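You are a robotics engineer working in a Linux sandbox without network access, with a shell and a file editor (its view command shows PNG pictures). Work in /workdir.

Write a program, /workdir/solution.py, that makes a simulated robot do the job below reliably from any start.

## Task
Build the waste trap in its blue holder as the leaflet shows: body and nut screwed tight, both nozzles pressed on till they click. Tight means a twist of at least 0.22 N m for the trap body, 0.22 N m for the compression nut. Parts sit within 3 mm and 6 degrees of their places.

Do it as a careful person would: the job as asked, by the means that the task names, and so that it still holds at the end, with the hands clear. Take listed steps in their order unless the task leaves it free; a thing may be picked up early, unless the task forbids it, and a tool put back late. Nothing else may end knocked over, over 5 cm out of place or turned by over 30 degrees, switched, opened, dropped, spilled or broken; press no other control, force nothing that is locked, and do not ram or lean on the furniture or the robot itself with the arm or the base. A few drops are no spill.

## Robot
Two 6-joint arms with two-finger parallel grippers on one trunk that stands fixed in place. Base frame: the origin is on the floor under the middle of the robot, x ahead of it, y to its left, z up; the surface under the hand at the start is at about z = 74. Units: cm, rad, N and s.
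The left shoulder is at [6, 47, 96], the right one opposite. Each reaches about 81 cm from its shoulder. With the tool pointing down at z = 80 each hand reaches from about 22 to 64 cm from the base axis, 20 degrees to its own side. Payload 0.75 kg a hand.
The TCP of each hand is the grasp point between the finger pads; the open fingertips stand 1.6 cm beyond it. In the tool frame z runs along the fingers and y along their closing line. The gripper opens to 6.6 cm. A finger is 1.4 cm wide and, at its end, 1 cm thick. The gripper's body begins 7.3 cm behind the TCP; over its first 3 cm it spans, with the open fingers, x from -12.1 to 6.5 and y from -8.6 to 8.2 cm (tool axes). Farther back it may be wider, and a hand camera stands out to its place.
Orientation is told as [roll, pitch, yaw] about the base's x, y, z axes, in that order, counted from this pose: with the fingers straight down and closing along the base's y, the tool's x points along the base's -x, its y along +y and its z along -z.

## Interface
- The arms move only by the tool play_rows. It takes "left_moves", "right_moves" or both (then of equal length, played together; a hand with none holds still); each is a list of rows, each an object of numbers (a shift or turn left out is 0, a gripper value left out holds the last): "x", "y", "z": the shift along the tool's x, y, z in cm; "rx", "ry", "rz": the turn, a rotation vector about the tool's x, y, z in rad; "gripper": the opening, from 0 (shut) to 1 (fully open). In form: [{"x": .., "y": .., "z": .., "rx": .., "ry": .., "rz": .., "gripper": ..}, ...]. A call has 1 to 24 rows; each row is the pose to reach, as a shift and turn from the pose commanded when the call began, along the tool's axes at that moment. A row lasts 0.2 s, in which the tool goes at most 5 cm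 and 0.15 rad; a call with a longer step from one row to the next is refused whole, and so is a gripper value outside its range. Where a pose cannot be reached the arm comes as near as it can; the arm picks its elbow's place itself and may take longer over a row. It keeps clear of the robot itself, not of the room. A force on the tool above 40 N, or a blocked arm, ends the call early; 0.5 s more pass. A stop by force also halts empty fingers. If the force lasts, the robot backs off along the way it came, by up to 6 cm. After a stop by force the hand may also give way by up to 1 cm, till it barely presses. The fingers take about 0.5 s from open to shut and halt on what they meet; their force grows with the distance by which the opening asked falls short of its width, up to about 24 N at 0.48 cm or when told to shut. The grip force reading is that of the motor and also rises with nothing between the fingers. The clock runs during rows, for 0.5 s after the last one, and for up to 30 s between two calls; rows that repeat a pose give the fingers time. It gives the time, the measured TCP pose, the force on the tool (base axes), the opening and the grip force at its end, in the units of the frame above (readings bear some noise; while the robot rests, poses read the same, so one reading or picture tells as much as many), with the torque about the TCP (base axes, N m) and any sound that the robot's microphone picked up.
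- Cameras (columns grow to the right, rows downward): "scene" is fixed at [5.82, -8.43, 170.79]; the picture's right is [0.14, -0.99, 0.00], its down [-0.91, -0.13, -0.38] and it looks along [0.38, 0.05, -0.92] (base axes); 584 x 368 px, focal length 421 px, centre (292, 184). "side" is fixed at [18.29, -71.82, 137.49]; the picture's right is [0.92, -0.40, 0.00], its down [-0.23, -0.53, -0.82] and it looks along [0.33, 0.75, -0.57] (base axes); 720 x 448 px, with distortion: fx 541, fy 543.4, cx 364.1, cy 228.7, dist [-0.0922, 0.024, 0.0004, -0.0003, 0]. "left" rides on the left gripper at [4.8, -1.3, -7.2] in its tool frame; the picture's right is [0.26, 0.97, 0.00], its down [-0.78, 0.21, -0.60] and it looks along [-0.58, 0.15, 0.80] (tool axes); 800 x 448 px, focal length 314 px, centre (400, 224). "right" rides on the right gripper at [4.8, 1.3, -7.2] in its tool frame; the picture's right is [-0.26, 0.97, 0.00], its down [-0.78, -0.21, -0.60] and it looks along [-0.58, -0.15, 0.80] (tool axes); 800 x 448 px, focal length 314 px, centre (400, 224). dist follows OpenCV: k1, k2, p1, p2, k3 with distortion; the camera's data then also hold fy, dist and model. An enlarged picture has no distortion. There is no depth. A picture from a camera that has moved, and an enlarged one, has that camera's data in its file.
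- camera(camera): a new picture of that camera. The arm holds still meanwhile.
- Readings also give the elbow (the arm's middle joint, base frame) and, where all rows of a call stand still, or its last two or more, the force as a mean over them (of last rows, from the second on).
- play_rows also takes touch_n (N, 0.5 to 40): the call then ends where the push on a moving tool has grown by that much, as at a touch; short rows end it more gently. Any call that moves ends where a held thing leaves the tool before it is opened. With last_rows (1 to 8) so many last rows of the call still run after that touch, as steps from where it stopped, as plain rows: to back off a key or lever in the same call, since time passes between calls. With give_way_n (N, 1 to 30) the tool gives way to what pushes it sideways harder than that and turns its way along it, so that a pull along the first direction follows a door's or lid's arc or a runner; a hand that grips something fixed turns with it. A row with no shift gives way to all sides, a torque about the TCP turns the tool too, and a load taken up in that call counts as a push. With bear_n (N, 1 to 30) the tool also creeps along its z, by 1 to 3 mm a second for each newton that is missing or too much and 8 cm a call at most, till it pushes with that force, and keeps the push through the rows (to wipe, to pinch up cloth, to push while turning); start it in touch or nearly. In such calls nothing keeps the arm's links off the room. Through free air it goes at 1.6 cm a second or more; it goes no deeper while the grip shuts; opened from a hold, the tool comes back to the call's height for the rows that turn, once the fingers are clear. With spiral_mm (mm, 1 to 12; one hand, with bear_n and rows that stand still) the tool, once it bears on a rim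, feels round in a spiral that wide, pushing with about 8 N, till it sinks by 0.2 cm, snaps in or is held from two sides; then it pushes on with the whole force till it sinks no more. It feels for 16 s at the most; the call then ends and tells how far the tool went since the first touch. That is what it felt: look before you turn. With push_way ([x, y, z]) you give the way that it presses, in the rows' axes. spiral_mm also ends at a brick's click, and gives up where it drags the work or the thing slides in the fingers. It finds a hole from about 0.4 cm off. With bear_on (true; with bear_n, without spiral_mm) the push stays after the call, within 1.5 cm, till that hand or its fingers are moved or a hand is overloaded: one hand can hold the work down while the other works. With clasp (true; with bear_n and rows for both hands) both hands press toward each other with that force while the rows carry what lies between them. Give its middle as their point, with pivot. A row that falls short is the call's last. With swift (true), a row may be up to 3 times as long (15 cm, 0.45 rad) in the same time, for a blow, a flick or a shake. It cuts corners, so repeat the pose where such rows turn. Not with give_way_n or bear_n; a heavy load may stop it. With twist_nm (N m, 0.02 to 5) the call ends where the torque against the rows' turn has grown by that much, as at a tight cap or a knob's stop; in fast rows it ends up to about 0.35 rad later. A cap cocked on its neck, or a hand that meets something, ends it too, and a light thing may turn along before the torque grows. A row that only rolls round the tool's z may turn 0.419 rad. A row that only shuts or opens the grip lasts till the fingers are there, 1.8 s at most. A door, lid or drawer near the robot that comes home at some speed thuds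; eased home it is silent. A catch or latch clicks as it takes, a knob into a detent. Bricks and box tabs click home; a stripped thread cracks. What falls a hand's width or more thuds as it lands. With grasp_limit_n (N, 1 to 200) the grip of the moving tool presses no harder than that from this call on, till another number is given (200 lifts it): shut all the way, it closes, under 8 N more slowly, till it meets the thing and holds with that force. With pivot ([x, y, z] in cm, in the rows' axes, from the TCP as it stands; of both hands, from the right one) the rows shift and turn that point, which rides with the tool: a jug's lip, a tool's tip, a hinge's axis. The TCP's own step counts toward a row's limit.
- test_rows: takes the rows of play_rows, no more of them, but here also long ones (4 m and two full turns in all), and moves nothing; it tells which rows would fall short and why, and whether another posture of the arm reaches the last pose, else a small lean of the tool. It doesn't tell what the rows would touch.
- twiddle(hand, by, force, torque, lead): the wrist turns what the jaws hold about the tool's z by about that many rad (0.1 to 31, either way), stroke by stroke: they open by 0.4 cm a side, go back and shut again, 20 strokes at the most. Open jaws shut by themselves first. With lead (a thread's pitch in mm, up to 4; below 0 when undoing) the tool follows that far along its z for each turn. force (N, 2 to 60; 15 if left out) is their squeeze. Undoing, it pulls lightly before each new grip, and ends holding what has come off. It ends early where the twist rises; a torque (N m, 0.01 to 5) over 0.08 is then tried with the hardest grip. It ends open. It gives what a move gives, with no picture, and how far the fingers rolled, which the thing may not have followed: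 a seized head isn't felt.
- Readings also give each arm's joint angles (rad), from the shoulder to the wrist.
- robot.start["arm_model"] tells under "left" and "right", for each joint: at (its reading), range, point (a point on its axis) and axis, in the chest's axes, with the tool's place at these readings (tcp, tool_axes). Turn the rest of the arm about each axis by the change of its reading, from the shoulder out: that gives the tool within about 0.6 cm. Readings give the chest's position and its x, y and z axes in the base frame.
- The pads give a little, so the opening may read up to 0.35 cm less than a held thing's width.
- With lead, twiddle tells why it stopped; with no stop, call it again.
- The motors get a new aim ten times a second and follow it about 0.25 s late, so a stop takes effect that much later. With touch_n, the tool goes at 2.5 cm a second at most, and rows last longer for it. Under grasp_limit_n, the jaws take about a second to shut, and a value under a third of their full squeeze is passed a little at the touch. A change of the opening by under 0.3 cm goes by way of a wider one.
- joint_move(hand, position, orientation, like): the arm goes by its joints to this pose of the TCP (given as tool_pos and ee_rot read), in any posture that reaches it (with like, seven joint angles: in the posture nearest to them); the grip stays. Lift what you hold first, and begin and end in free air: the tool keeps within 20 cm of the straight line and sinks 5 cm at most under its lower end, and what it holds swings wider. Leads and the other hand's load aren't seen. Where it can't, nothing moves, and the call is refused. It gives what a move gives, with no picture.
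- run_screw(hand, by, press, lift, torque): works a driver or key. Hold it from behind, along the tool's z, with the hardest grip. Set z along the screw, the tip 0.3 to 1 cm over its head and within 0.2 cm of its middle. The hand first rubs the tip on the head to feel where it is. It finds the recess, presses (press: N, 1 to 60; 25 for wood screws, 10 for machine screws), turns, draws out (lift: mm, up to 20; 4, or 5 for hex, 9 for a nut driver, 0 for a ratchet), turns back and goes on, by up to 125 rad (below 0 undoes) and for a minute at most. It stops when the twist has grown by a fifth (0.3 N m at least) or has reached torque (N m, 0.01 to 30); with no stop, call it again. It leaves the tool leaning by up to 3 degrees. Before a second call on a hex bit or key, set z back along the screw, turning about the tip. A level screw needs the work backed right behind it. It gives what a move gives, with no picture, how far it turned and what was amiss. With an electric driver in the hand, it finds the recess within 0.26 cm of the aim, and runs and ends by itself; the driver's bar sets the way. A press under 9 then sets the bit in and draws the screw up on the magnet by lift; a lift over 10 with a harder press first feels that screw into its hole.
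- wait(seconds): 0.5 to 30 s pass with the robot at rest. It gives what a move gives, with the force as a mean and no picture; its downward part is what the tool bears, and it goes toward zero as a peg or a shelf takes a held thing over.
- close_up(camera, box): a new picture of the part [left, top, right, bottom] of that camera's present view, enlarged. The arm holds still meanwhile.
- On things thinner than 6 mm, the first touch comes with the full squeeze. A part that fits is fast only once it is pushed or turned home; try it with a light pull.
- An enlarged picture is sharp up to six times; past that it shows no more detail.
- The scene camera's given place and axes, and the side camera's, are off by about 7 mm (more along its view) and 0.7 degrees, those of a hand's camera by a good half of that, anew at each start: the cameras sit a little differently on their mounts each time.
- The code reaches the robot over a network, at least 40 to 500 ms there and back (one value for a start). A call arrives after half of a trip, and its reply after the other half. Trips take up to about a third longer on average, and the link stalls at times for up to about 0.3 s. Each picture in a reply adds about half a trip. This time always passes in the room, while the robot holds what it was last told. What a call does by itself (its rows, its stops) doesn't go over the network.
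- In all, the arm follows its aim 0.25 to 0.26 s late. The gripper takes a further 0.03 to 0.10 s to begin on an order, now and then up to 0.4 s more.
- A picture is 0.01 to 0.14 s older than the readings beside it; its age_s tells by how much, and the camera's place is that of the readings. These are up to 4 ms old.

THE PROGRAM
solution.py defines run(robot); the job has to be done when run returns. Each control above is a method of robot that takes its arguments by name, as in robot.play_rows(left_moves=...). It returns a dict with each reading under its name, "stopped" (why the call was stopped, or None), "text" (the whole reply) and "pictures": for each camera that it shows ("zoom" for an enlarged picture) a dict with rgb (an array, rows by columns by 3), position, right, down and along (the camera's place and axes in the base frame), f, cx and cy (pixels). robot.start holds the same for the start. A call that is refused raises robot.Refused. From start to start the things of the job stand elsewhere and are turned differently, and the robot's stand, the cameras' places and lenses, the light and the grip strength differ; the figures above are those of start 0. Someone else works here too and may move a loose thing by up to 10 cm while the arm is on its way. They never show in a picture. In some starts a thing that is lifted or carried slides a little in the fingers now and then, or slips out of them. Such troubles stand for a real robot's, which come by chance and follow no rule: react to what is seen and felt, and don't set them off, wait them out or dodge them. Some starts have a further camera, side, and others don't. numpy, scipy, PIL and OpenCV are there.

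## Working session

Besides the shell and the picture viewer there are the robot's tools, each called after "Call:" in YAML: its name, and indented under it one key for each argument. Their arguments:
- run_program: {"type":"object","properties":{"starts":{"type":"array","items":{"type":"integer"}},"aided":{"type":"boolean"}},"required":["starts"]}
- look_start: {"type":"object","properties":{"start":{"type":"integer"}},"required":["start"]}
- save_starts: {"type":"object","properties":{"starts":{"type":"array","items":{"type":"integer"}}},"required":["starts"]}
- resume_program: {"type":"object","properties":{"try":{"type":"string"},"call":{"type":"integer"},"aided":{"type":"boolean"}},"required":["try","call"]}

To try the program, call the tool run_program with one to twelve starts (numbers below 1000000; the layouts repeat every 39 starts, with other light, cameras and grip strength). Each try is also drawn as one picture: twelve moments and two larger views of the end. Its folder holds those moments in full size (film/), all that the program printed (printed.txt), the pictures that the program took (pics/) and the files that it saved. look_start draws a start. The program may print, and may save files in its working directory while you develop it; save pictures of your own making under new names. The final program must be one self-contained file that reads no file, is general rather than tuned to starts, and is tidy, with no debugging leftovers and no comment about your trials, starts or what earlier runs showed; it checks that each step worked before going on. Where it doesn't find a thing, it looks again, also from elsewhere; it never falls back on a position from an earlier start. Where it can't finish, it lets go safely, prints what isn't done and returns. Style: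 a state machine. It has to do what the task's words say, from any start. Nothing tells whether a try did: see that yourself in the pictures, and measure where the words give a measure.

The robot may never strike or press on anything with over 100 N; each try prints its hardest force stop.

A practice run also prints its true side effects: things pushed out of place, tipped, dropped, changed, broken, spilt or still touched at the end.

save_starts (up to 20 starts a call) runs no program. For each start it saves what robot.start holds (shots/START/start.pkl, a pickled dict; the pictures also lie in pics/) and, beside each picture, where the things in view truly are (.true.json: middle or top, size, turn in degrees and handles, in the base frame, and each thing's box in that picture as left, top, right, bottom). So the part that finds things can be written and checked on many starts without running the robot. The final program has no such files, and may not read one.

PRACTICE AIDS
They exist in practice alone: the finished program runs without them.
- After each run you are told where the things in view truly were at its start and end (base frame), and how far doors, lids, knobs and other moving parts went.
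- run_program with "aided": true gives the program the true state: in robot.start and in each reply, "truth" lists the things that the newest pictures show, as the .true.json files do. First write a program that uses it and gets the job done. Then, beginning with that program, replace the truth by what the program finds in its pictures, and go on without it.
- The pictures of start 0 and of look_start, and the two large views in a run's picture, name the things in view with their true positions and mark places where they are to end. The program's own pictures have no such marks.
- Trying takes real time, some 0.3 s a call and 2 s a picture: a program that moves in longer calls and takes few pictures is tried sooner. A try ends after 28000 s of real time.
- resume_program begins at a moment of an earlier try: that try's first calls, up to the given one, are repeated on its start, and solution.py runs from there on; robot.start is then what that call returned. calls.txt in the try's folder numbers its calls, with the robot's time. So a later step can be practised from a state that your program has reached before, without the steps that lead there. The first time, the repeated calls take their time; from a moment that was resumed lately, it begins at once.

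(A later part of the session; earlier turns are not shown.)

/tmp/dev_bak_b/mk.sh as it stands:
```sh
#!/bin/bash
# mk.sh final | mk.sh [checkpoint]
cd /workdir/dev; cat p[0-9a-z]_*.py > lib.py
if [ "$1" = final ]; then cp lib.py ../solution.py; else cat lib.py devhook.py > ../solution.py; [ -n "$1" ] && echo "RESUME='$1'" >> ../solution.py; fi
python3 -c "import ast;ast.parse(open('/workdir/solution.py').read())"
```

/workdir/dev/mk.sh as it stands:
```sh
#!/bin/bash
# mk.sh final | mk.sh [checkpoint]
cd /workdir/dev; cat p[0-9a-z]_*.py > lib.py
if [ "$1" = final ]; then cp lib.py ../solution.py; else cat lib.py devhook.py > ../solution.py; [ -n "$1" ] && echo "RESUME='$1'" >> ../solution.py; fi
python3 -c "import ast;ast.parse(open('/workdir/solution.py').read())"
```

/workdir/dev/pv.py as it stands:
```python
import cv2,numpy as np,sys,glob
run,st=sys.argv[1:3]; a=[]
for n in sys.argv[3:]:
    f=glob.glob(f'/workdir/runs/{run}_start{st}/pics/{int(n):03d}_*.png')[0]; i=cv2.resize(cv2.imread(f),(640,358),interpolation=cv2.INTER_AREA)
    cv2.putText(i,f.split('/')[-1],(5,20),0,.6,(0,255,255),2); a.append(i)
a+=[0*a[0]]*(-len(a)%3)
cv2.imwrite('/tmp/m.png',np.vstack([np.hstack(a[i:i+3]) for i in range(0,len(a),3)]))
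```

View /tmp/m.png

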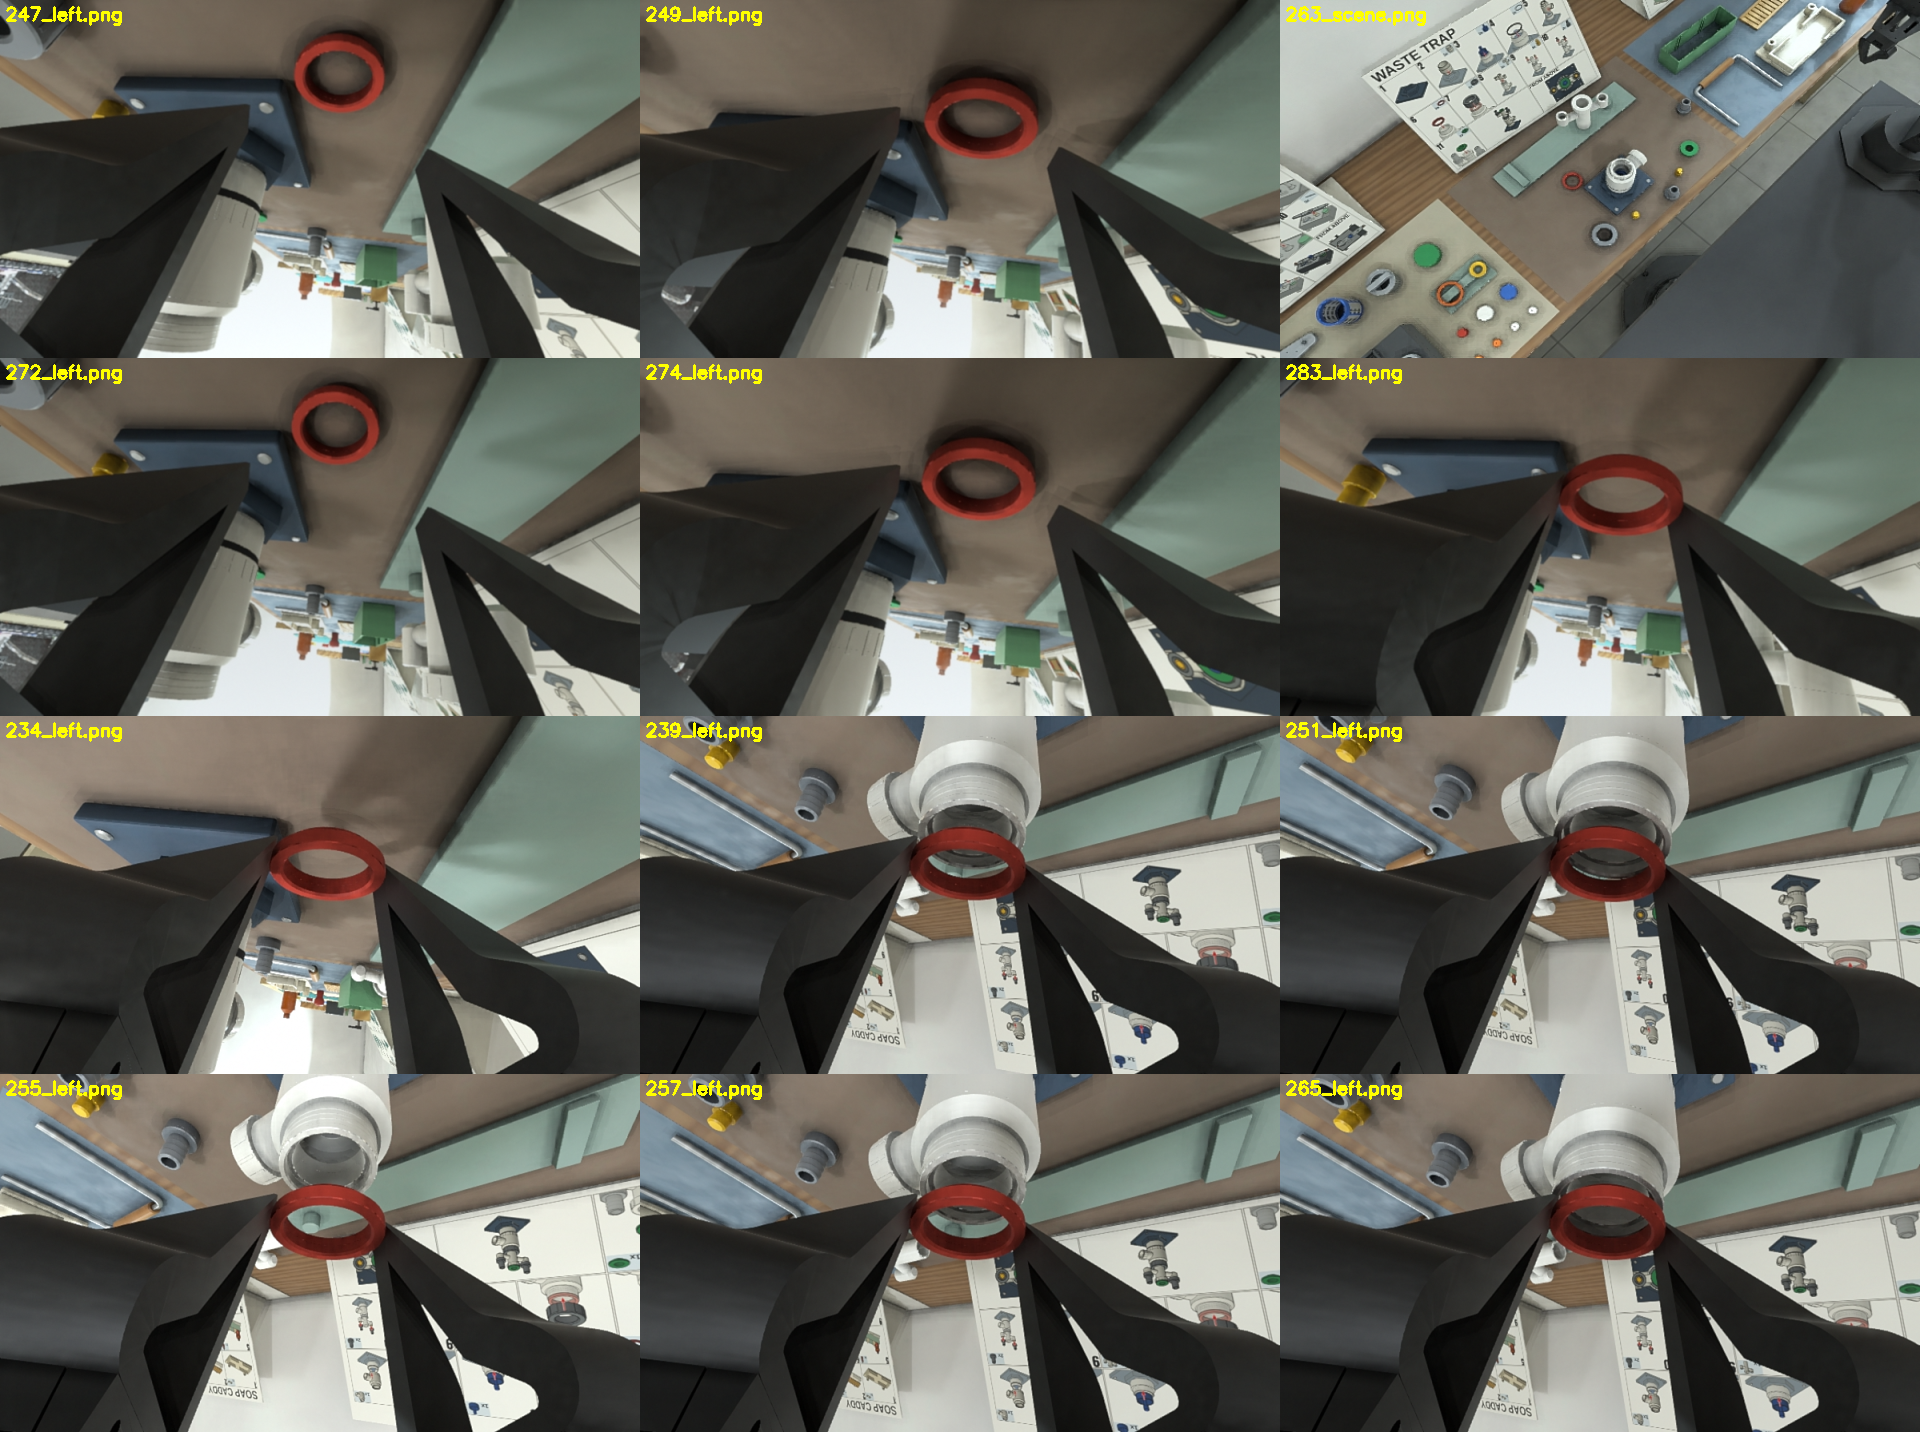

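```bash
cd /workdir/dev; bash mk.sh final; mkdir -p bak/l; cp p*_*.py ../solution.py bak/l/; cd ..; diff dev/bak/k/solution.py solution.py; awk 'length>120' solution.py | wc -l; python3 -m pyflakes solution.py 2>&1 | head
```

```text
1779c1779,1785
<         return self.entered(self.part) and self.height() < deep + 0.25 and lean(self.seating(self.part)) < 0.1
---
>         return (self.entered(self.part) and self.height() < deep + 0.25 and lean(self.seating(self.part)) < 0.1
>                 and not self.misturned(self.part))
> 
>     def misturned(self, part):
>         """Whether the body is to be set on its thread anew, since its outlet would end up pointing askew."""
>         return (part.name == "body" and not self.turned and self.setbacks < 5 and self.entered(part)
>                 and 0.06 < abs(self.skew(self.step, part)) < 0.5)
1835c1841
<             skew = self.skew(step, entered[0]) if step.name in ("bottom", "pipe") else 0.0
---
>             skew = self.skew(step, entered[0]) * (step.name in ("bottom", "pipe") or self.misturned(entered[0]))
2045c2051,2054
<         if self.entered(part) and self.height() < self.step.entry - 0.25:
---
>         if self.misturned(part):
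>             unscrewed = heading(part.T) + max(-self.skew(self.step, part), 0.0) + 0.15
>             arm.move(self.place(self.height() + 0.2, unscrewed) @ inverse(part.local), 0.3, touching=True)
>         elif self.entered(part) and self.height() < self.step.entry - 0.25:
0
python3.13: No module named pyflakes
```

Call:
run_program:
  starts: [407,408,409,410,411,412,413,414,415,416,417,418]

```text
start 407: the program ran to its end; ended at 1131 s after 516 calls; force stops 0; side effects: none; picture: runs/054_start407/film.png
truly, at the start (base frame, cm): trap bottom middle [36.0, 21.0, 76.8], turned -162.0 degrees; crumb catcher middle [30.1, 11.5, 76.5], turned -98.0 degrees; large seal middle [58.5, 11.0, 75.8], turned -90.0 degrees; cone washer middle [47.5, 22.3, 74.4], turned -167.0 degrees; inlet pipe middle [61.3, 0.2, 80.5], turned -9.0 degrees; check valve middle [39.6, -23.4, 75.4], turned 87.0 degrees; check valve middle [35.2, -25.7, 75.4], turned -29.0 degrees; inlet washer middle [62.1, 22.1, 74.6], turned 110.0 degrees; trap body middle [40.4, 9.6, 77.9], turned 37.0 degrees; compression nut middle [32.3, -13.5, 75.1], turned 141.0 degrees; hose nozzle middle [40.2, -14.5, 76.2], turned 66.0 degrees; hose nozzle middle [44.5, -21.1, 76.2], turned 91.0 degrees; white jet middle [33.7, 29.4, 74.6], turned -90.0 degrees; hub nut middle [40.0, 30.0, 74.9], turned -90.0 degrees; white jet middle [33.7, 34.1, 74.6], turned -90.0 degrees; bearing washer middle [48.0, 30.8, 75.7], turned -90.0 degrees
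truly, at the end (base frame, cm): trap bottom middle [41.5, -4.0, 78.0], turned -149.0 degrees; crumb catcher middle [41.5, -4.0, 79.8], turned -97.0 degrees; large seal middle [41.6, -4.0, 79.5], turned -105.0 degrees; cone washer middle [41.5, -4.0, 87.5], turned 176.0 degrees; inlet pipe middle [41.5, -4.0, 89.5], turned 90.0 degrees; check valve middle [41.5, -8.7, 93.1], turned 99.0 degrees; check valve middle [41.5, 0.8, 93.1], turned -52.0 degrees; inlet washer middle [41.5, -4.0, 95.1], turned 50.0 degrees; trap body middle [41.5, -5.6, 83.6], turned -93.0 degrees; compression nut middle [41.5, -4.0, 87.3], turned 13.0 degrees; hose nozzle middle [41.5, 0.7, 94.5], turned 110.0 degrees; hose nozzle middle [41.5, -8.8, 94.5], turned 121.0 degrees; orange jet middle [33.7, 43.5, 74.8], turned -90.0 degrees; orange jet middle [33.7, 38.8, 74.8], turned -90.0 degrees; white jet middle [33.7, 34.1, 74.6], turned -90.0 degrees; drain valve middle [40.0, 42.0, 75.1], turned -90.0 degrees
Setback: the body isn't home yet
Setback: the fingers don't get round the pipe
Setback: the fingers don't get round the pipe
The trap is built.

start 408: the program ran to its end; ended at 1015 s after 475 calls; force stops 0; side effects: none; picture: runs/054_start408/film.png
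truly, at the start (base frame, cm): trap bottom middle [30.4, 28.3, 76.8], turned 131.0 degrees; crumb catcher middle [40.1, 30.6, 76.5], turned -155.0 degrees; large seal middle [53.5, 21.0, 75.8], turned -90.0 degrees; cone washer middle [30.2, -8.0, 74.4], turned -29.0 degrees; inlet pipe middle [45.9, -3.8, 79.7], turned -112.0 degrees; check valve middle [34.6, -15.8, 75.4], turned -118.0 degrees; check valve middle [46.6, -18.6, 75.4], turned 67.0 degrees; inlet washer middle [33.9, 18.9, 74.6], turned -156.0 degrees; trap body middle [49.9, 31.5, 77.9], turned 146.0 degrees; compression nut middle [28.8, 3.4, 75.1], turned -10.0 degrees; hose nozzle middle [45.7, 7.0, 76.2], turned 47.0 degrees; hose nozzle middle [37.9, -10.4, 76.2], turned -118.0 degrees; cloth rail middle [34.9, -32.7, 74.7], turned -90.0 degrees; hub nut middle [35.0, 40.0, 74.9], turned -90.0 degrees; bearing washer middle [43.0, 40.8, 75.7], turned -90.0 degrees; parts board middle [53.5, 6.0, 75.5], turned -90.0 degrees
truly, at the end (base frame, cm): trap bottom middle [36.5, 6.0, 78.0], turned -151.0 degrees; crumb catcher middle [36.4, 6.0, 79.8], turned 177.0 degrees; large seal middle [36.5, 6.0, 79.5], turned -137.0 degrees; cone washer middle [36.5, 6.0, 87.6], turned -18.0 degrees; inlet pipe middle [36.5, 6.1, 89.5], turned -89.0 degrees; check valve middle [36.4, 10.8, 93.1], turned -124.0 degrees; inlet washer middle [36.4, 6.1, 95.1], turned 174.0 degrees; trap body middle [36.5, 4.5, 83.6], turned -90.0 degrees; compression nut middle [36.5, 6.0, 87.3], turned 117.0 degrees; hose nozzle middle [36.4, 10.8, 94.5], turned -27.0 degrees; hose nozzle middle [36.6, 1.3, 94.5], turned -104.0 degrees; white jet middle [28.7, 39.4, 74.6], turned -90.0 degrees; pump cover middle [35.0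, 46.3, 74.8], turned -90.0 degrees; hub nut middle [35.0, 40.0, 74.9], turned -90.0 degrees; drip dish middle [33.5, -55.5, 75.8], turned -90.0 degrees; salt seal middle [43.0, 48.2, 75.6], turned -90.0 degrees
The trap is built.

start 409: the program ran to its end; ended at 1303 s after 489 calls; force stops 0; side effects: none; picture: runs/054_start409/film.png
truly, at the start (base frame, cm): trap bottom middle [33.3, 7.0, 76.8], turned -96.0 degrees; crumb catcher middle [34.3, 16.9, 76.5], turned -114.0 degrees; large seal middle [61.7, 12.1, 75.8], turned -89.0 degrees; cone washer middle [37.2, -14.1, 74.4], turned 104.0 degrees; inlet pipe middle [49.1, -18.3, 79.7], turned -178.0 degrees; check valve middle [40.5, 15.2, 75.4], turned 28.0 degrees; check valve middle [31.9, -8.8, 75.4], turned -96.0 degrees; inlet washer middle [47.8, -5.1, 74.8], turned 146.0 degrees; trap body middle [49.4, 14.4, 77.9], turned -97.0 degrees; compression nut middle [33.9, -22.9, 75.1], turned 18.0 degrees; hose nozzle middle [50.1, 2.2, 76.2], turned -56.0 degrees; hose nozzle middle [51.1, -26.1, 76.2], turned -90.0 degrees; cloth rail middle [39.9, -37.7, 74.7], turned -90.0 degrees; caddy frame middle [55.5, -41.0, 77.0], turned -93.0 degrees; drip dish middle [38.5, -60.5, 75.8], turned -90.0 degrees; parts board middle [62.1, -2.9, 75.5], turned -89.0 degrees
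truly, at the end (base frame, cm): trap bottom middle [41.5, 1.0, 78.0], turned -90.0 degrees; crumb catcher middle [41.6, 1.0, 79.8], turned -115.0 degrees; large seal middle [41.5, 1.0, 79.5], turned -104.0 degrees; cone washer middle [41.4, 1.0, 87.6], turned -138.0 degrees; inlet pipe middle [41.5, 1.1, 89.5], turned -89.0 degrees; check valve middle [41.6, -3.7, 93.1], turned -14.0 degrees; check valve middle [41.4, 5.9, 93.1], turned -127.0 degrees; inlet washer middle [41.5, 1.1, 95.1], turned 99.0 degrees; trap body middle [41.5, -0.5, 83.6], turned -89.0 degrees; compression nut middle [41.5, 1.0, 87.3], turned -138.0 degrees; hose nozzle middle [41.6, -3.7, 94.6], turned -10.0 degrees; hose nozzle middle [41.3, 5.8, 94.6], turned -14.0 degrees; orange jet middle [33.7, 43.8, 74.8], turned -90.0 degrees; orange jet middle [33.7, 48.5, 74.8], turned -90.0 degrees; white jet middle [33.7, 39.1, 74.6], turned -90.0 degrees; white jet middle [33.7, 34.4, 74.6], turned -90.0 degrees
The trap is built.

start 410: the program ran to its end; ended at 1117 s after 486 calls; force stops 0; side effects: none; picture: runs/054_start410/film.png
truly, at the start (base frame, cm): trap bottom middle [44.6, -16.9, 76.8], turned -159.0 degrees; crumb catcher middle [33.4, 17.3, 76.5], turned 118.0 degrees; large seal middle [53.5, 6.1, 75.8], turned -90.0 degrees; cone washer middle [60.6, -5.2, 74.4], turned -179.0 degrees; inlet pipe middle [58.7, -33.5, 75.9], turned 19.0 degrees; check valve middle [42.2, -32.5, 75.4], turned 1.0 degrees; check valve middle [29.8, -7.4, 75.4], turned 175.0 degrees; inlet washer middle [50.9, -2.2, 75.4], turned 52.0 degrees; trap body middle [33.4, 1.4, 77.9], turned 114.0 degrees; compression nut middle [35.4, -20.3, 75.1], turned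 -95.0 degrees; hose nozzle middle [34.9, -31.7, 76.2], turned -98.0 degrees; hose nozzle middle [27.4, -23.2, 76.2], turned -54.0 degrees; cloth rail middle [34.9, -47.7, 74.7], turned -90.0 degrees; caddy frame middle [50.5, -51.0, 77.0], turned -93.0 degrees; white jet middle [28.7, 24.4, 74.6], turned -90.0 degrees; hub nut middle [35.0, 25.0, 74.9], turned -90.0 degrees
truly, at the end (base frame, cm): trap bottom middle [36.5, -9.0, 78.0], turned -150.0 degrees; crumb catcher middle [36.5, -9.0, 79.8], turned 151.0 degrees; large seal middle [36.5, -9.0, 79.5], turned -123.0 degrees; cone washer middle [36.5, -9.0, 87.6], turned 179.0 degrees; inlet pipe middle [36.5, -9.0, 89.5], turned 90.0 degrees; check valve middle [36.5, -13.7, 93.1], turned 15.0 degrees; check valve middle [36.5, -4.2, 93.1], turned -153.0 degrees; inlet washer middle [36.5, -9.0, 95.1], turned 34.0 degrees; trap body middle [36.5, -10.5, 83.6], turned -90.0 degrees; compression nut middle [36.5, -9.0, 87.3], turned 18.0 degrees; hose nozzle middle [36.5, -4.2, 94.5], turned -68.0 degrees; hose nozzle middle [36.5, -13.7, 94.5], turned -147.0 degrees; orange jet middle [28.7, 38.5, 74.8], turned -90.0 degrees; orange jet middle [28.7, 33.8, 74.8], turned -90.0 degrees; drain valve middle [35.0, 37.0, 75.1], turned -90.0 degrees; cloth rail middle [34.9, -47.7, 74.7], turned -90.0 degrees
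The trap is built.

start 411: the program ran to its end; ended at 965 s after 463 calls; force stops 0; side effects: none; picture: runs/054_start411/film.png
truly, at the start (base frame, cm): trap bottom middle [32.4, 3.4, 76.8], turned -13.0 degrees; crumb catcher middle [48.1, 9.1, 76.5], turned -108.0 degrees; large seal middle [58.5, 11.0, 75.8], turned -90.0 degrees; cone washer middle [33.1, 11.9, 74.4], turned -113.0 degrees; inlet pipe middle [51.7, -4.4, 79.7], turned -95.0 degrees; check valve middle [67.4, -18.5, 75.4], turned -13.0 degrees; check valve middle [31.9, -11.6, 75.4], turned -167.0 degrees; inlet washer middle [63.1, -4.5, 75.0], turned -174.0 degrees; trap body middle [46.4, 21.6, 77.9], turned 79.0 degrees; compression nut middle [37.6, -19.7, 75.1], turned 5.0 degrees; hose nozzle middle [45.3, -22.8, 76.2], turned -61.0 degrees; hose nozzle middle [66.0, -24.8, 76.2], turned 39.0 degrees; white jet middle [33.7, 29.4, 74.6], turned -90.0 degrees; hub nut middle [40.0, 30.0, 74.9], turned -90.0 degrees; bearing washer middle [48.0, 30.8, 75.7], turned -90.0 degrees; white jet middle [33.7, 34.1, 74.6], turned -90.0 degrees
truly, at the end (base frame, cm): trap bottom middle [41.5, -4.0, 78.0], turned -30.0 degrees; crumb catcher middle [41.5, -3.8, 79.8], turned -122.0 degrees; large seal middle [41.5, -3.9, 79.5], turned -106.0 degrees; cone washer middle [41.5, -4.0, 87.6], turned -128.0 degrees; inlet pipe middle [41.5, -4.0, 89.5], turned -90.0 degrees; check valve middle [41.6, -8.8, 93.1], turned 15.0 degrees; check valve middle [41.6, 0.8, 93.1], turned -91.0 degrees; inlet washer middle [41.5, -4.0, 95.1], turned -123.0 degrees; trap body middle [41.5, -5.5, 83.6], turned -89.0 degrees; compression nut middle [41.5, -4.0, 87.3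], turned -166.0 degrees; hose nozzle middle [41.5, 0.7, 94.6], turned -43.0 degrees; hose nozzle middle [41.5, -8.8, 94.5], turned 81.0 degrees; orange jet middle [33.7, 43.5, 74.8], turned -90.0 degrees; orange jet middle [33.7, 38.8, 74.8], turned -90.0 degrees; white jet middle [33.7, 34.1, 74.6], turned -90.0 degrees; drain valve middle [40.0, 42.0, 75.1], turned -90.0 degrees
The trap is built.

start 412: the program ran to its end; ended at 1013 s after 475 calls; force stops 0; side effects: none; picture: runs/054_start412/film.png
truly, at the start (base frame, cm): trap bottom middle [28.8, 6.6, 76.8], turned -74.0 degrees; crumb catcher middle [43.7, 20.6, 76.5], turned -111.0 degrees; large seal middle [53.5, 26.0, 75.8], turned -90.0 degrees; cone washer middle [59.0, 6.9, 74.6], turned -54.0 degrees; inlet pipe middle [33.9, -5.0, 79.7], turned 95.0 degrees; check valve middle [47.0, 10.2, 75.4], turned 64.0 degrees; check valve middle [27.8, -0.8, 75.4], turned -10.0 degrees; inlet washer middle [46.4, -2.0, 74.6], turned 63.0 degrees; trap body middle [38.5, 34.4, 77.9], turned 89.0 degrees; compression nut middle [50.8, -13.0, 75.1], turned -108.0 degrees; hose nozzle middle [27.2, 25.2, 76.2], turned 73.0 degrees; hose nozzle middle [26.4, -13.3, 76.2], turned 167.0 degrees; cloth rail middle [34.9, -27.7, 74.7], turned -90.0 degrees; parts board middle [53.5, 11.0, 75.5], turned -90.0 degrees; caddy frame middle [50.5, -31.0, 77.0], turned -93.0 degrees; hub nut middle [35.0, 45.0, 74.9], turned -90.0 degrees
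truly, at the end (base frame, cm): trap bottom middle [36.5, 11.0, 78.0], turned 30.0 degrees; crumb catcher middle [36.4, 11.0, 79.8], turned -121.0 degrees; large seal middle [36.6, 11.1, 79.5], turned -134.0 degrees; cone washer middle [36.4, 11.1, 87.5], turned -70.0 degrees; inlet pipe middle [36.5, 11.0, 89.5], turned 90.0 degrees; check valve middle [36.4, 6.2, 93.1], turned -37.0 degrees; check valve middle [36.5, 15.8, 93.1], turned 104.0 degrees; inlet washer middle [36.5, 11.0, 95.1], turned 93.0 degrees; trap body middle [36.5, 9.5, 83.6], turned -90.0 degrees; compression nut middle [36.5, 11.0, 87.3], turned 65.0 degrees; hose nozzle middle [36.5, 15.7, 94.5], turned 14.0 degrees; hose nozzle middle [36.4, 6.2, 94.5], turned 93.0 degrees; white jet middle [28.7, 44.4, 74.6], turned -90.0 degrees; white jet middle [28.7, 49.1, 74.6], turned -90.0 degrees; orange jet middle [28.7, 53.8, 74.8], turned -90.0 degrees; hub nut middle [35.0, 45.0, 74.9], turned -90.0 degrees
The trap is built.

start 413: the program ran to its end; ended at 1108 s after 507 calls; force stops 1, the hardest at 40 N; side effects: none; picture: runs/054_start413/film.png
truly, at the start (base frame, cm): trap bottom middle [57.0, 36.9, 76.8], turned -67.0 degrees; crumb catcher middle [28.6, 22.6, 76.5], turned 35.0 degrees; large seal middle [53.6, 26.3, 75.8], turned -90.0 degrees; cone washer middle [43.9, 6.6, 74.4], turned 173.0 degrees; inlet pipe middle [61.7, -3.2, 78.6], turned 80.0 degrees; check valve middle [26.1, 16.0, 75.4], turned -100.0 degrees; check valve middle [45.8, 0.4, 75.4], turned -44.0 degrees; inlet washer middle [47.4, 17.5, 74.6], turned 164.0 degrees; trap body middle [42.0, 30.7, 77.9], turned -162.0 degrees; compression nut middle [34.9, -4.3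, 75.1], turned -148.0 degrees; hose nozzle middle [27.2, 10.3, 76.2], turned 12.0 degrees; hose nozzle middle [53.0, -16.5, 76.2], turned 174.0 degrees; cloth rail middle [34.9, -27.7, 74.7], turned -90.0 degrees; parts board middle [53.6, 11.3, 75.5], turned -90.0 degrees; hub nut middle [35.0, 45.0, 74.9], turned -90.0 degrees; white jet middle [28.7, 44.4, 74.6], turned -90.0 degrees
truly, at the end (base frame, cm): trap bottom middle [36.5, 11.1, 78.0], turned -90.0 degrees; crumb catcher middle [36.4, 11.0, 79.8], turned 35.0 degrees; large seal middle [36.5, 11.0, 79.5], turned -105.0 degrees; cone washer middle [36.5, 11.0, 87.5], turned 138.0 degrees; inlet pipe middle [36.5, 11.1, 89.5], turned 91.0 degrees; check valve middle [36.5, 15.9, 93.1], turned 62.0 degrees; check valve middle [36.6, 6.3, 93.1], turned -136.0 degrees; inlet washer middle [36.5, 11.1, 95.1], turned 134.0 degrees; trap body middle [36.5, 9.5, 83.6], turned -90.0 degrees; compression nut middle [36.5, 11.1, 87.3], turned 41.0 degrees; hose nozzle middle [36.4, 15.8, 94.5], turned -49.0 degrees; hose nozzle middle [36.6, 6.3, 94.5], turned -114.0 degrees; white jet middle [28.7, 44.4, 74.6], turned -90.0 degrees; white jet middle [28.7, 49.1, 74.6], turned -90.0 degrees; orange jet middle [28.7, 53.8, 74.8], turned -90.0 degrees; hub nut middle [35.0, 45.0, 74.9], turned -90.0 degrees
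The trap is built.

start 414: the program ran to its end; ended at 1457 s after 559 calls; force stops 0; side effects: none; picture: runs/054_start414/film.png
truly, at the start (base frame, cm): trap bottom middle [34.3, 22.4, 76.8], turned -135.0 degrees; crumb catcher middle [46.2, 20.0, 76.5], turned -99.0 degrees; large seal middle [53.5, 11.0, 75.8], turned -90.0 degrees; cone washer middle [50.9, -0.8, 75.2], turned 149.0 degrees; inlet pipe middle [37.5, -22.0, 79.7], turned -119.0 degrees; check valve middle [45.5, 5.0, 75.4], turned -116.0 degrees; check valve middle [35.2, -11.1, 75.4], turned 131.0 degrees; inlet washer middle [45.9, -9.4, 74.6], turned -79.0 degrees; trap body middle [36.4, 9.9, 77.9], turned 13.0 degrees; compression nut middle [48.4, -28.5, 75.1], turned 24.0 degrees; hose nozzle middle [27.0, -3.4, 76.2], turned -140.0 degrees; hose nozzle middle [27.1, -13.0, 76.2], turned -120.0 degrees; parts board middle [53.5, -4.0, 75.5], turned -90.0 degrees; hub nut middle [35.0, 30.0, 74.9], turned -90.0 degrees; white jet middle [28.7, 29.4, 74.6], turned -90.0 degrees; bearing washer middle [43.0, 30.8, 75.7], turned -90.0 degrees
truly, at the end (base frame, cm): trap bottom middle [36.5, -4.0, 78.0], turned -150.0 degrees; crumb catcher middle [36.6, -4.0, 79.8], turned -125.0 degrees; large seal middle [36.5, -4.1, 79.5], turned -107.0 degrees; cone washer middle [36.5, -4.0, 87.6], turned 160.0 degrees; inlet pipe middle [36.5, -4.0, 89.5], turned -89.0 degrees; check valve middle [36.6, -8.8, 93.1], turned -116.0 degrees; check valve middle [36.4, 0.8, 93.1], turned -22.0 degrees; inlet washer middle [36.4, -3.9, 95.1], turned 166.0 degrees; trap body middle [36.5, -5.5, 83.6], turned -90.0 degrees; compression nut middle [36.5, -4.0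, 87.3], turned -134.0 degrees; hose nozzle middle [36.4, 0.8, 94.5], turned -21.0 degrees; hose nozzle middle [36.5, -8.7, 94.6], turned 136.0 degrees; orange jet middle [28.7, 43.5, 74.8], turned -90.0 degrees; orange jet middle [28.7, 38.8, 74.8], turned -90.0 degrees; drain valve middle [35.0, 42.0, 75.1], turned -90.0 degrees; white jet middle [28.7, 34.1, 74.6], turned -90.0 degrees
Setback: the body has left the fingers
Setback: the washer isn't home yet
The trap is built.

start 415: the program ran to its end; ended at 1007 s after 463 calls; force stops 0; side effects: none; picture: runs/054_start415/film.png
truly, at the start (base frame, cm): trap bottom middle [29.1, 8.2, 76.8], turned 175.0 degrees; crumb catcher middle [36.7, 18.1, 76.5], turned -92.0 degrees; large seal middle [55.2, 26.7, 75.8], turned -86.0 degrees; cone washer middle [59.0, 19.5, 75.2], turned 12.0 degrees; inlet pipe middle [45.1, 7.1, 79.7], turned -141.0 degrees; check valve middle [45.2, -19.3, 75.4], turned -104.0 degrees; check valve middle [57.5, -15.8, 75.4], turned 141.0 degrees; inlet washer middle [44.0, 29.1, 74.6], turned -14.0 degrees; trap body middle [33.1, 26.2, 77.9], turned 1.0 degrees; compression nut middle [35.2, -14.2, 75.1], turned 143.0 degrees; hose nozzle middle [31.6, -4.0, 76.2], turned 58.0 degrees; hose nozzle middle [47.2, -4.1, 76.2], turned 126.0 degrees; cloth rail middle [34.9, -32.7, 74.7], turned -90.0 degrees; caddy frame middle [50.5, -36.0, 77.0], turned -93.0 degrees; parts board middle [56.2, 11.7, 75.5], turned -86.0 degrees; hub nut middle [35.0, 40.0, 74.9], turned -90.0 degrees
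truly, at the end (base frame, cm): trap bottom middle [36.5, 6.0, 78.0], turned -150.0 degrees; crumb catcher middle [36.5, 6.1, 79.8], turned -103.0 degrees; large seal middle [36.6, 6.0, 79.5], turned -118.0 degrees; cone washer middle [36.5, 6.0, 87.5], turned -4.0 degrees; inlet pipe middle [36.5, 6.0, 89.5], turned -89.0 degrees; check valve middle [36.5, 1.2, 93.1], turned -79.0 degrees; check valve middle [36.3, 10.8, 93.1], turned 176.0 degrees; inlet washer middle [36.5, 6.1, 95.1], turned -44.0 degrees; trap body middle [36.5, 4.5, 83.6], turned -89.0 degrees; compression nut middle [36.5, 6.0, 87.3], turned -45.0 degrees; hose nozzle middle [36.5, 1.3, 94.6], turned 42.0 degrees; hose nozzle middle [36.3, 10.7, 94.6], turned 128.0 degrees; white jet middle [28.7, 44.1, 74.6], turned -90.0 degrees; orange jet middle [28.7, 48.8, 74.8], turned -90.0 degrees; white jet middle [28.7, 39.4, 74.6], turned -90.0 degrees; orange jet middle [28.7, 53.5, 74.8], turned -90.0 degrees
The trap is built.

start 416: the program ran to its end; ended at 1305 s after 522 calls; force stops 0; side effects: none; picture: runs/054_start416/film.png
truly, at the start (base frame, cm): trap bottom middle [31.7, 2.9, 76.8], turned -38.0 degrees; crumb catcher middle [52.1, 33.2, 76.5], turned 1.0 degrees; large seal middle [58.5, 21.0, 75.8], turned -90.0 degrees; cone washer middle [52.3, 0.9, 74.4], turned -134.0 degrees; inlet pipe middle [54.6, -17.9, 79.7], turned 1.0 degrees; check valve middle [35.7, -6.5, 75.4], turned -35.0 degrees; check valve middle [32.5, -13.1, 75.4], turned -15.0 degrees; inlet washer middle [37.7, 17.2, 74.6], turned -134.0 degrees; trap body middle [42.9, 26.1, 77.9], turned -90.0 degrees; compression nut middle [47.2, -10.0, 75.1], turned -114.0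 degrees; hose nozzle middle [47.3, 15.0, 76.2], turned 159.0 degrees; hose nozzle middle [39.1, -12.7, 76.2], turned -62.0 degrees; cloth rail middle [39.9, -32.7, 74.7], turned -90.0 degrees; caddy frame middle [55.5, -36.0, 77.0], turned -93.0 degrees; white jet middle [33.7, 39.4, 74.6], turned -90.0 degrees; hub nut middle [40.0, 40.0, 74.9], turned -90.0 degrees
truly, at the end (base frame, cm): trap bottom middle [41.5, 6.1, 78.0], turned -30.0 degrees; crumb catcher middle [41.6, 6.0, 79.8], turned -31.0 degrees; large seal middle [41.5, 6.0, 79.5], turned -139.0 degrees; cone washer middle [41.5, 6.1, 87.6], turned -75.0 degrees; inlet pipe middle [41.5, 6.1, 89.5], turned 91.0 degrees; check valve middle [41.4, 10.9, 93.1], turned -76.0 degrees; check valve middle [41.5, 1.3, 93.1], turned -34.0 degrees; inlet washer middle [41.5, 6.1, 95.1], turned 180.0 degrees; trap body middle [41.5, 4.5, 83.6], turned -93.0 degrees; compression nut middle [41.5, 6.1, 87.3], turned 119.0 degrees; hose nozzle middle [41.4, 10.8, 94.5], turned 27.0 degrees; hose nozzle middle [41.5, 1.3, 94.5], turned -44.0 degrees; white jet middle [33.7, 44.1, 74.6], turned -90.0 degrees; orange jet middle [33.7, 48.8, 74.8], turned -90.0 degrees; white jet middle [33.7, 39.4, 74.6], turned -90.0 degrees; orange jet middle [33.7, 53.5, 74.8], turned -90.0 degrees
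The trap is built.

start 417: the program ran to its end; ended at 1211 s after 499 calls; force stops 0; side effects: none; picture: runs/054_start417/film.png
truly, at the start (base frame, cm): trap bottom middle [37.1, 13.6, 76.8], turned 155.0 degrees; crumb catcher middle [40.5, 33.3, 76.5], turned 48.0 degrees; large seal middle [63.5, 26.0, 75.8], turned -90.0 degrees; cone washer middle [54.5, 20.6, 74.4], turned 71.0 degrees; inlet pipe middle [62.6, -12.7, 79.7], turned 105.0 degrees; check valve middle [47.5, -0.7, 75.4], turned 134.0 degrees; check valve middle [45.9, -10.0, 75.4], turned -74.0 degrees; inlet washer middle [55.3, 10.9, 74.6], turned -179.0 degrees; trap body middle [52.7, 30.6, 77.9], turned -104.0 degrees; compression nut middle [36.6, -1.5, 75.1], turned -147.0 degrees; hose nozzle middle [43.2, 22.4, 76.2], turned 110.0 degrees; hose nozzle middle [50.8, -5.5, 76.2], turned -14.0 degrees; white jet middle [38.7, 44.4, 74.6], turned -90.0 degrees; hub nut middle [45.0, 45.0, 74.9], turned -90.0 degrees; bearing washer middle [53.0, 45.8, 75.7], turned -90.0 degrees; white jet middle [38.7, 49.1, 74.6], turned -90.0 degrees
truly, at the end (base frame, cm): trap bottom middle [46.5, 11.0, 78.0], turned 150.0 degrees; crumb catcher middle [46.6, 11.0, 79.8], turned 15.0 degrees; large seal middle [46.5, 11.0, 79.5], turned -121.0 degrees; cone washer middle [46.6, 11.1, 87.6], turned 86.0 degrees; inlet pipe middle [46.6, 11.1, 89.5], turned 89.0 degrees; check valve middle [46.4, 6.3, 93.1], turned -178.0 degrees; check valve middle [46.6, 15.9, 93.1], turned -89.0 degrees; inlet washer middle [46.6, 11.1, 95.1], turned 148.0 degrees; trap body middle [46.5, 9.5, 83.6], turned -89.0 degrees; compression nut middle [46.5, 11.0, 87.3],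 turned 41.0 degrees; hose nozzle middle [46.6, 15.9, 94.5], turned 173.0 degrees; hose nozzle middle [46.3, 6.2, 94.6], turned 45.0 degrees; white jet middle [38.7, 44.4, 74.6], turned -90.0 degrees; white jet middle [38.7, 49.1, 74.6], turned -90.0 degrees; orange jet middle [38.7, 53.8, 74.8], turned -90.0 degrees; orange jet middle [38.7, 58.5, 74.8], turned -90.0 degrees
The trap is built.

start 418: the program ran to its end; ended at 1061 s after 481 calls; force stops 0; side effects: none; picture: runs/054_start418/film.png
truly, at the start (base frame, cm): trap bottom middle [41.8, 18.5, 76.8], turned -134.0 degrees; crumb catcher middle [35.0, 28.6, 76.5], turned -14.0 degrees; large seal middle [60.8, 21.3, 75.8], turned -92.0 degrees; cone washer middle [56.5, -2.8, 75.2], turned 115.0 degrees; inlet pipe middle [62.7, -16.1, 79.7], turned -130.0 degrees; check valve middle [50.2, -19.3, 75.4], turned 139.0 degrees; check valve middle [36.1, -19.1, 75.4], turned 62.0 degrees; inlet washer middle [48.8, -4.5, 74.6], turned -163.0 degrees; trap body middle [47.4, 29.6, 77.9], turned -107.0 degrees; compression nut middle [31.9, -8.5, 75.1], turned 141.0 degrees; hose nozzle middle [30.9, 5.8, 76.2], turned -42.0 degrees; hose nozzle middle [44.2, -11.1, 76.2], turned -2.0 degrees; cloth rail middle [39.9, -32.7, 74.7], turned -90.0 degrees; parts board middle [60.2, 6.3, 75.5], turned -92.0 degrees; white jet middle [33.7, 39.4, 74.6], turned -90.0 degrees; hub nut middle [40.0, 40.0, 74.9], turned -90.0 degrees
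truly, at the end (base frame, cm): trap bottom middle [41.5, 6.0, 78.0], turned -150.0 degrees; crumb catcher middle [41.6, 6.1, 79.8], turned -29.0 degrees; large seal middle [41.6, 6.0, 79.5], turned -108.0 degrees; cone washer middle [41.5, 6.0, 87.6], turned 158.0 degrees; inlet pipe middle [41.6, 6.0, 89.5], turned -90.0 degrees; check valve middle [41.6, 1.2, 93.1], turned 164.0 degrees; check valve middle [41.6, 10.8, 93.1], turned -138.0 degrees; inlet washer middle [41.6, 6.0, 95.1], turned -176.0 degrees; trap body middle [41.5, 4.5, 83.6], turned -90.0 degrees; compression nut middle [41.5, 6.0, 87.3], turned -32.0 degrees; hose nozzle middle [41.5, 10.8, 94.6], turned -29.0 degrees; hose nozzle middle [41.6, 1.2, 94.5], turned 12.0 degrees; white jet middle [33.7, 44.1, 74.6], turned -90.0 degrees; orange jet middle [33.7, 48.8, 74.8], turned -90.0 degrees; white jet middle [33.7, 39.4, 74.6], turned -90.0 degrees; pump cover middle [40.0, 46.3, 74.8], turned -90.0 degrees
Setback: the nozzle doesn't go in
The trap is built.
```

```bash
cd /workdir; ls runs/054_start408/pics/*.png | xargs -n1 basename | tr '\n' ' ' | sed 's/\.png//g' | cut -c 700-; echo; grep -v "play_rows$\|camera$\|close_up$" runs/054_start413/calls.txt | head; ls runs/054_start414/pics/*.png | xargs -n1 basename | tr '\n' ' ' | sed 's/\.png//g'
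```

```text
0_left 385_left 388_left 390_left 402_left 406_right 408_right 413_right 416_right 418_right 432_right 435_left 437_left 444_left 447_left 450_left 466_left 469_right 471_right 476_right 479_right 481_right 498_right 501_left 503_left 508_left 511_left 513_left 523_left 

000_left 000_right 000_scene 000_side 004_scene 005_zoom 006_zoom 007_zoom 008_zoom 012_left 013_right 018_left 021_left 024_left 029_left 033_left 036_left 053_left 056_left 058_left 063_left 067_left 069_left 087_left 089_left 092_left 104_left 106_left 109_left 121_left 127_left 132_right 134_right 140_right 144_right 151_right 157_left 159_left 165_left 167_left 175_left 178_left 180_left 184_left 191_scene 192_zoom 193_zoom 194_zoom 195_zoom 197_left 200_left 202_left 211_left 214_left 221_left 225_right 227_right 235_right 239_right 246_right 249_right 251_right 255_right 258_right 260_right 273_right 275_right 288_right 301_right 318_right 321_right 324_right 332_right 334_right 336_right 344_right 350_right 352_right 354_right 360_right 363_right 365_right 376_right 379_right 393_right 407_right 424_right 428_right 430_right 435_right 437_right 439_right 456_right 458_right 460_right 465_right 468_right 470_right 480_right 484_left 486_left 493_left 496_left 498_left 511_left 515_left 517_left 521_left 524_left 526_left 539_left 544_right 546_right 551_right 554_right 556_right 568_right 573_left 575_left 580_left 583_left 585_left 592_left 597_left 600_right 603_right 612_right 
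```

View /workdir/runs/054_start413/film.png

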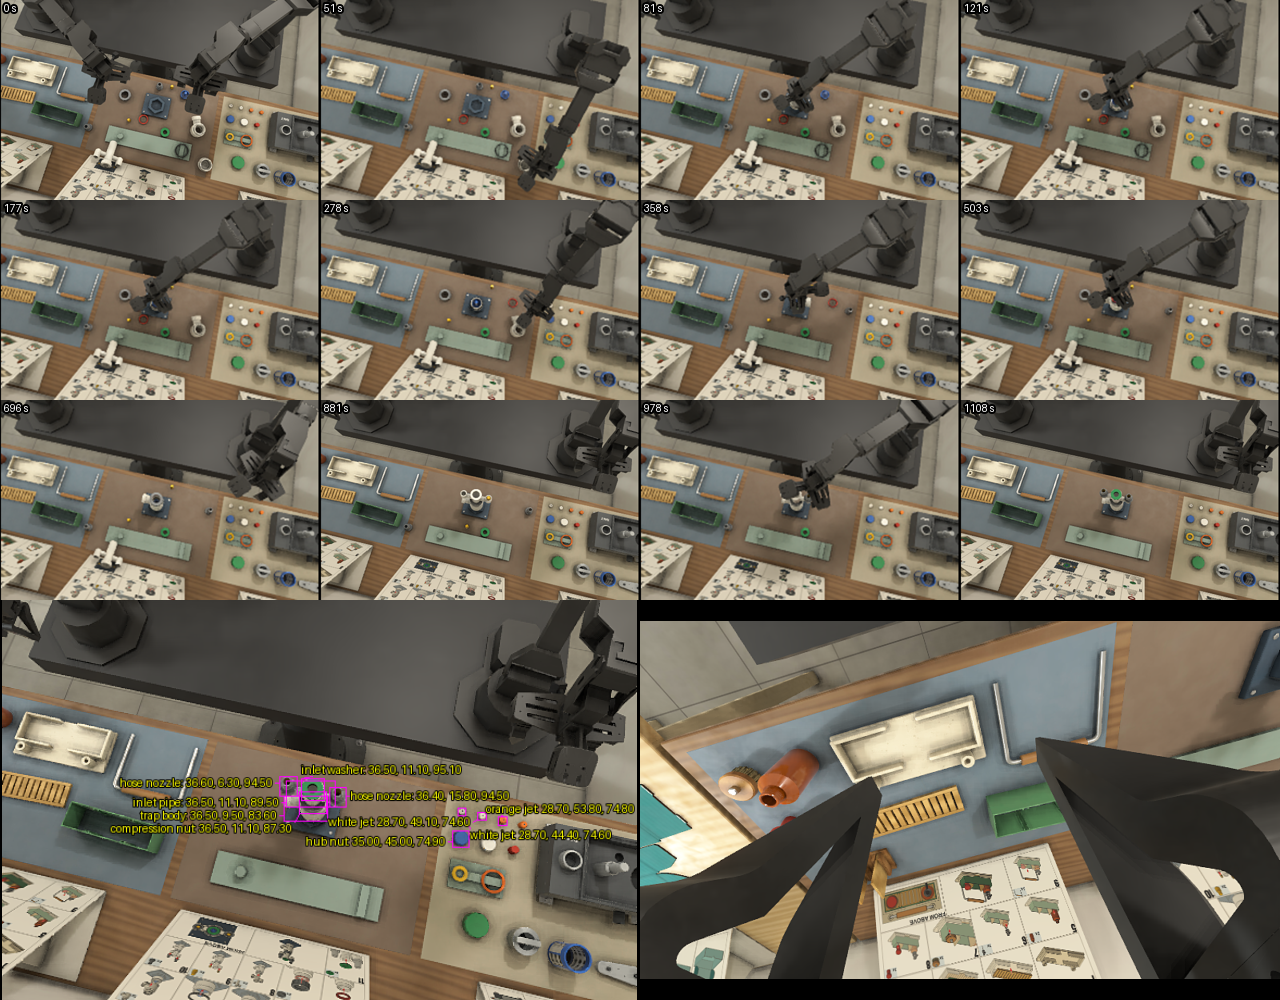

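```bash
cd /workdir; python3 dev/pv.py 054 408 402 432 447 479 498 523; cp /tmp/m.png /tmp/m1.png; python3 dev/pv.py 054 414 178 180 184 191 197 260; python3 -c "
import cv2,numpy as np
cv2.imwrite('/tmp/m.png',np.vstack([cv2.imread('/tmp/m1.png'),cv2.imread('/tmp/m.png')]))"
```

```text
(no output)
```

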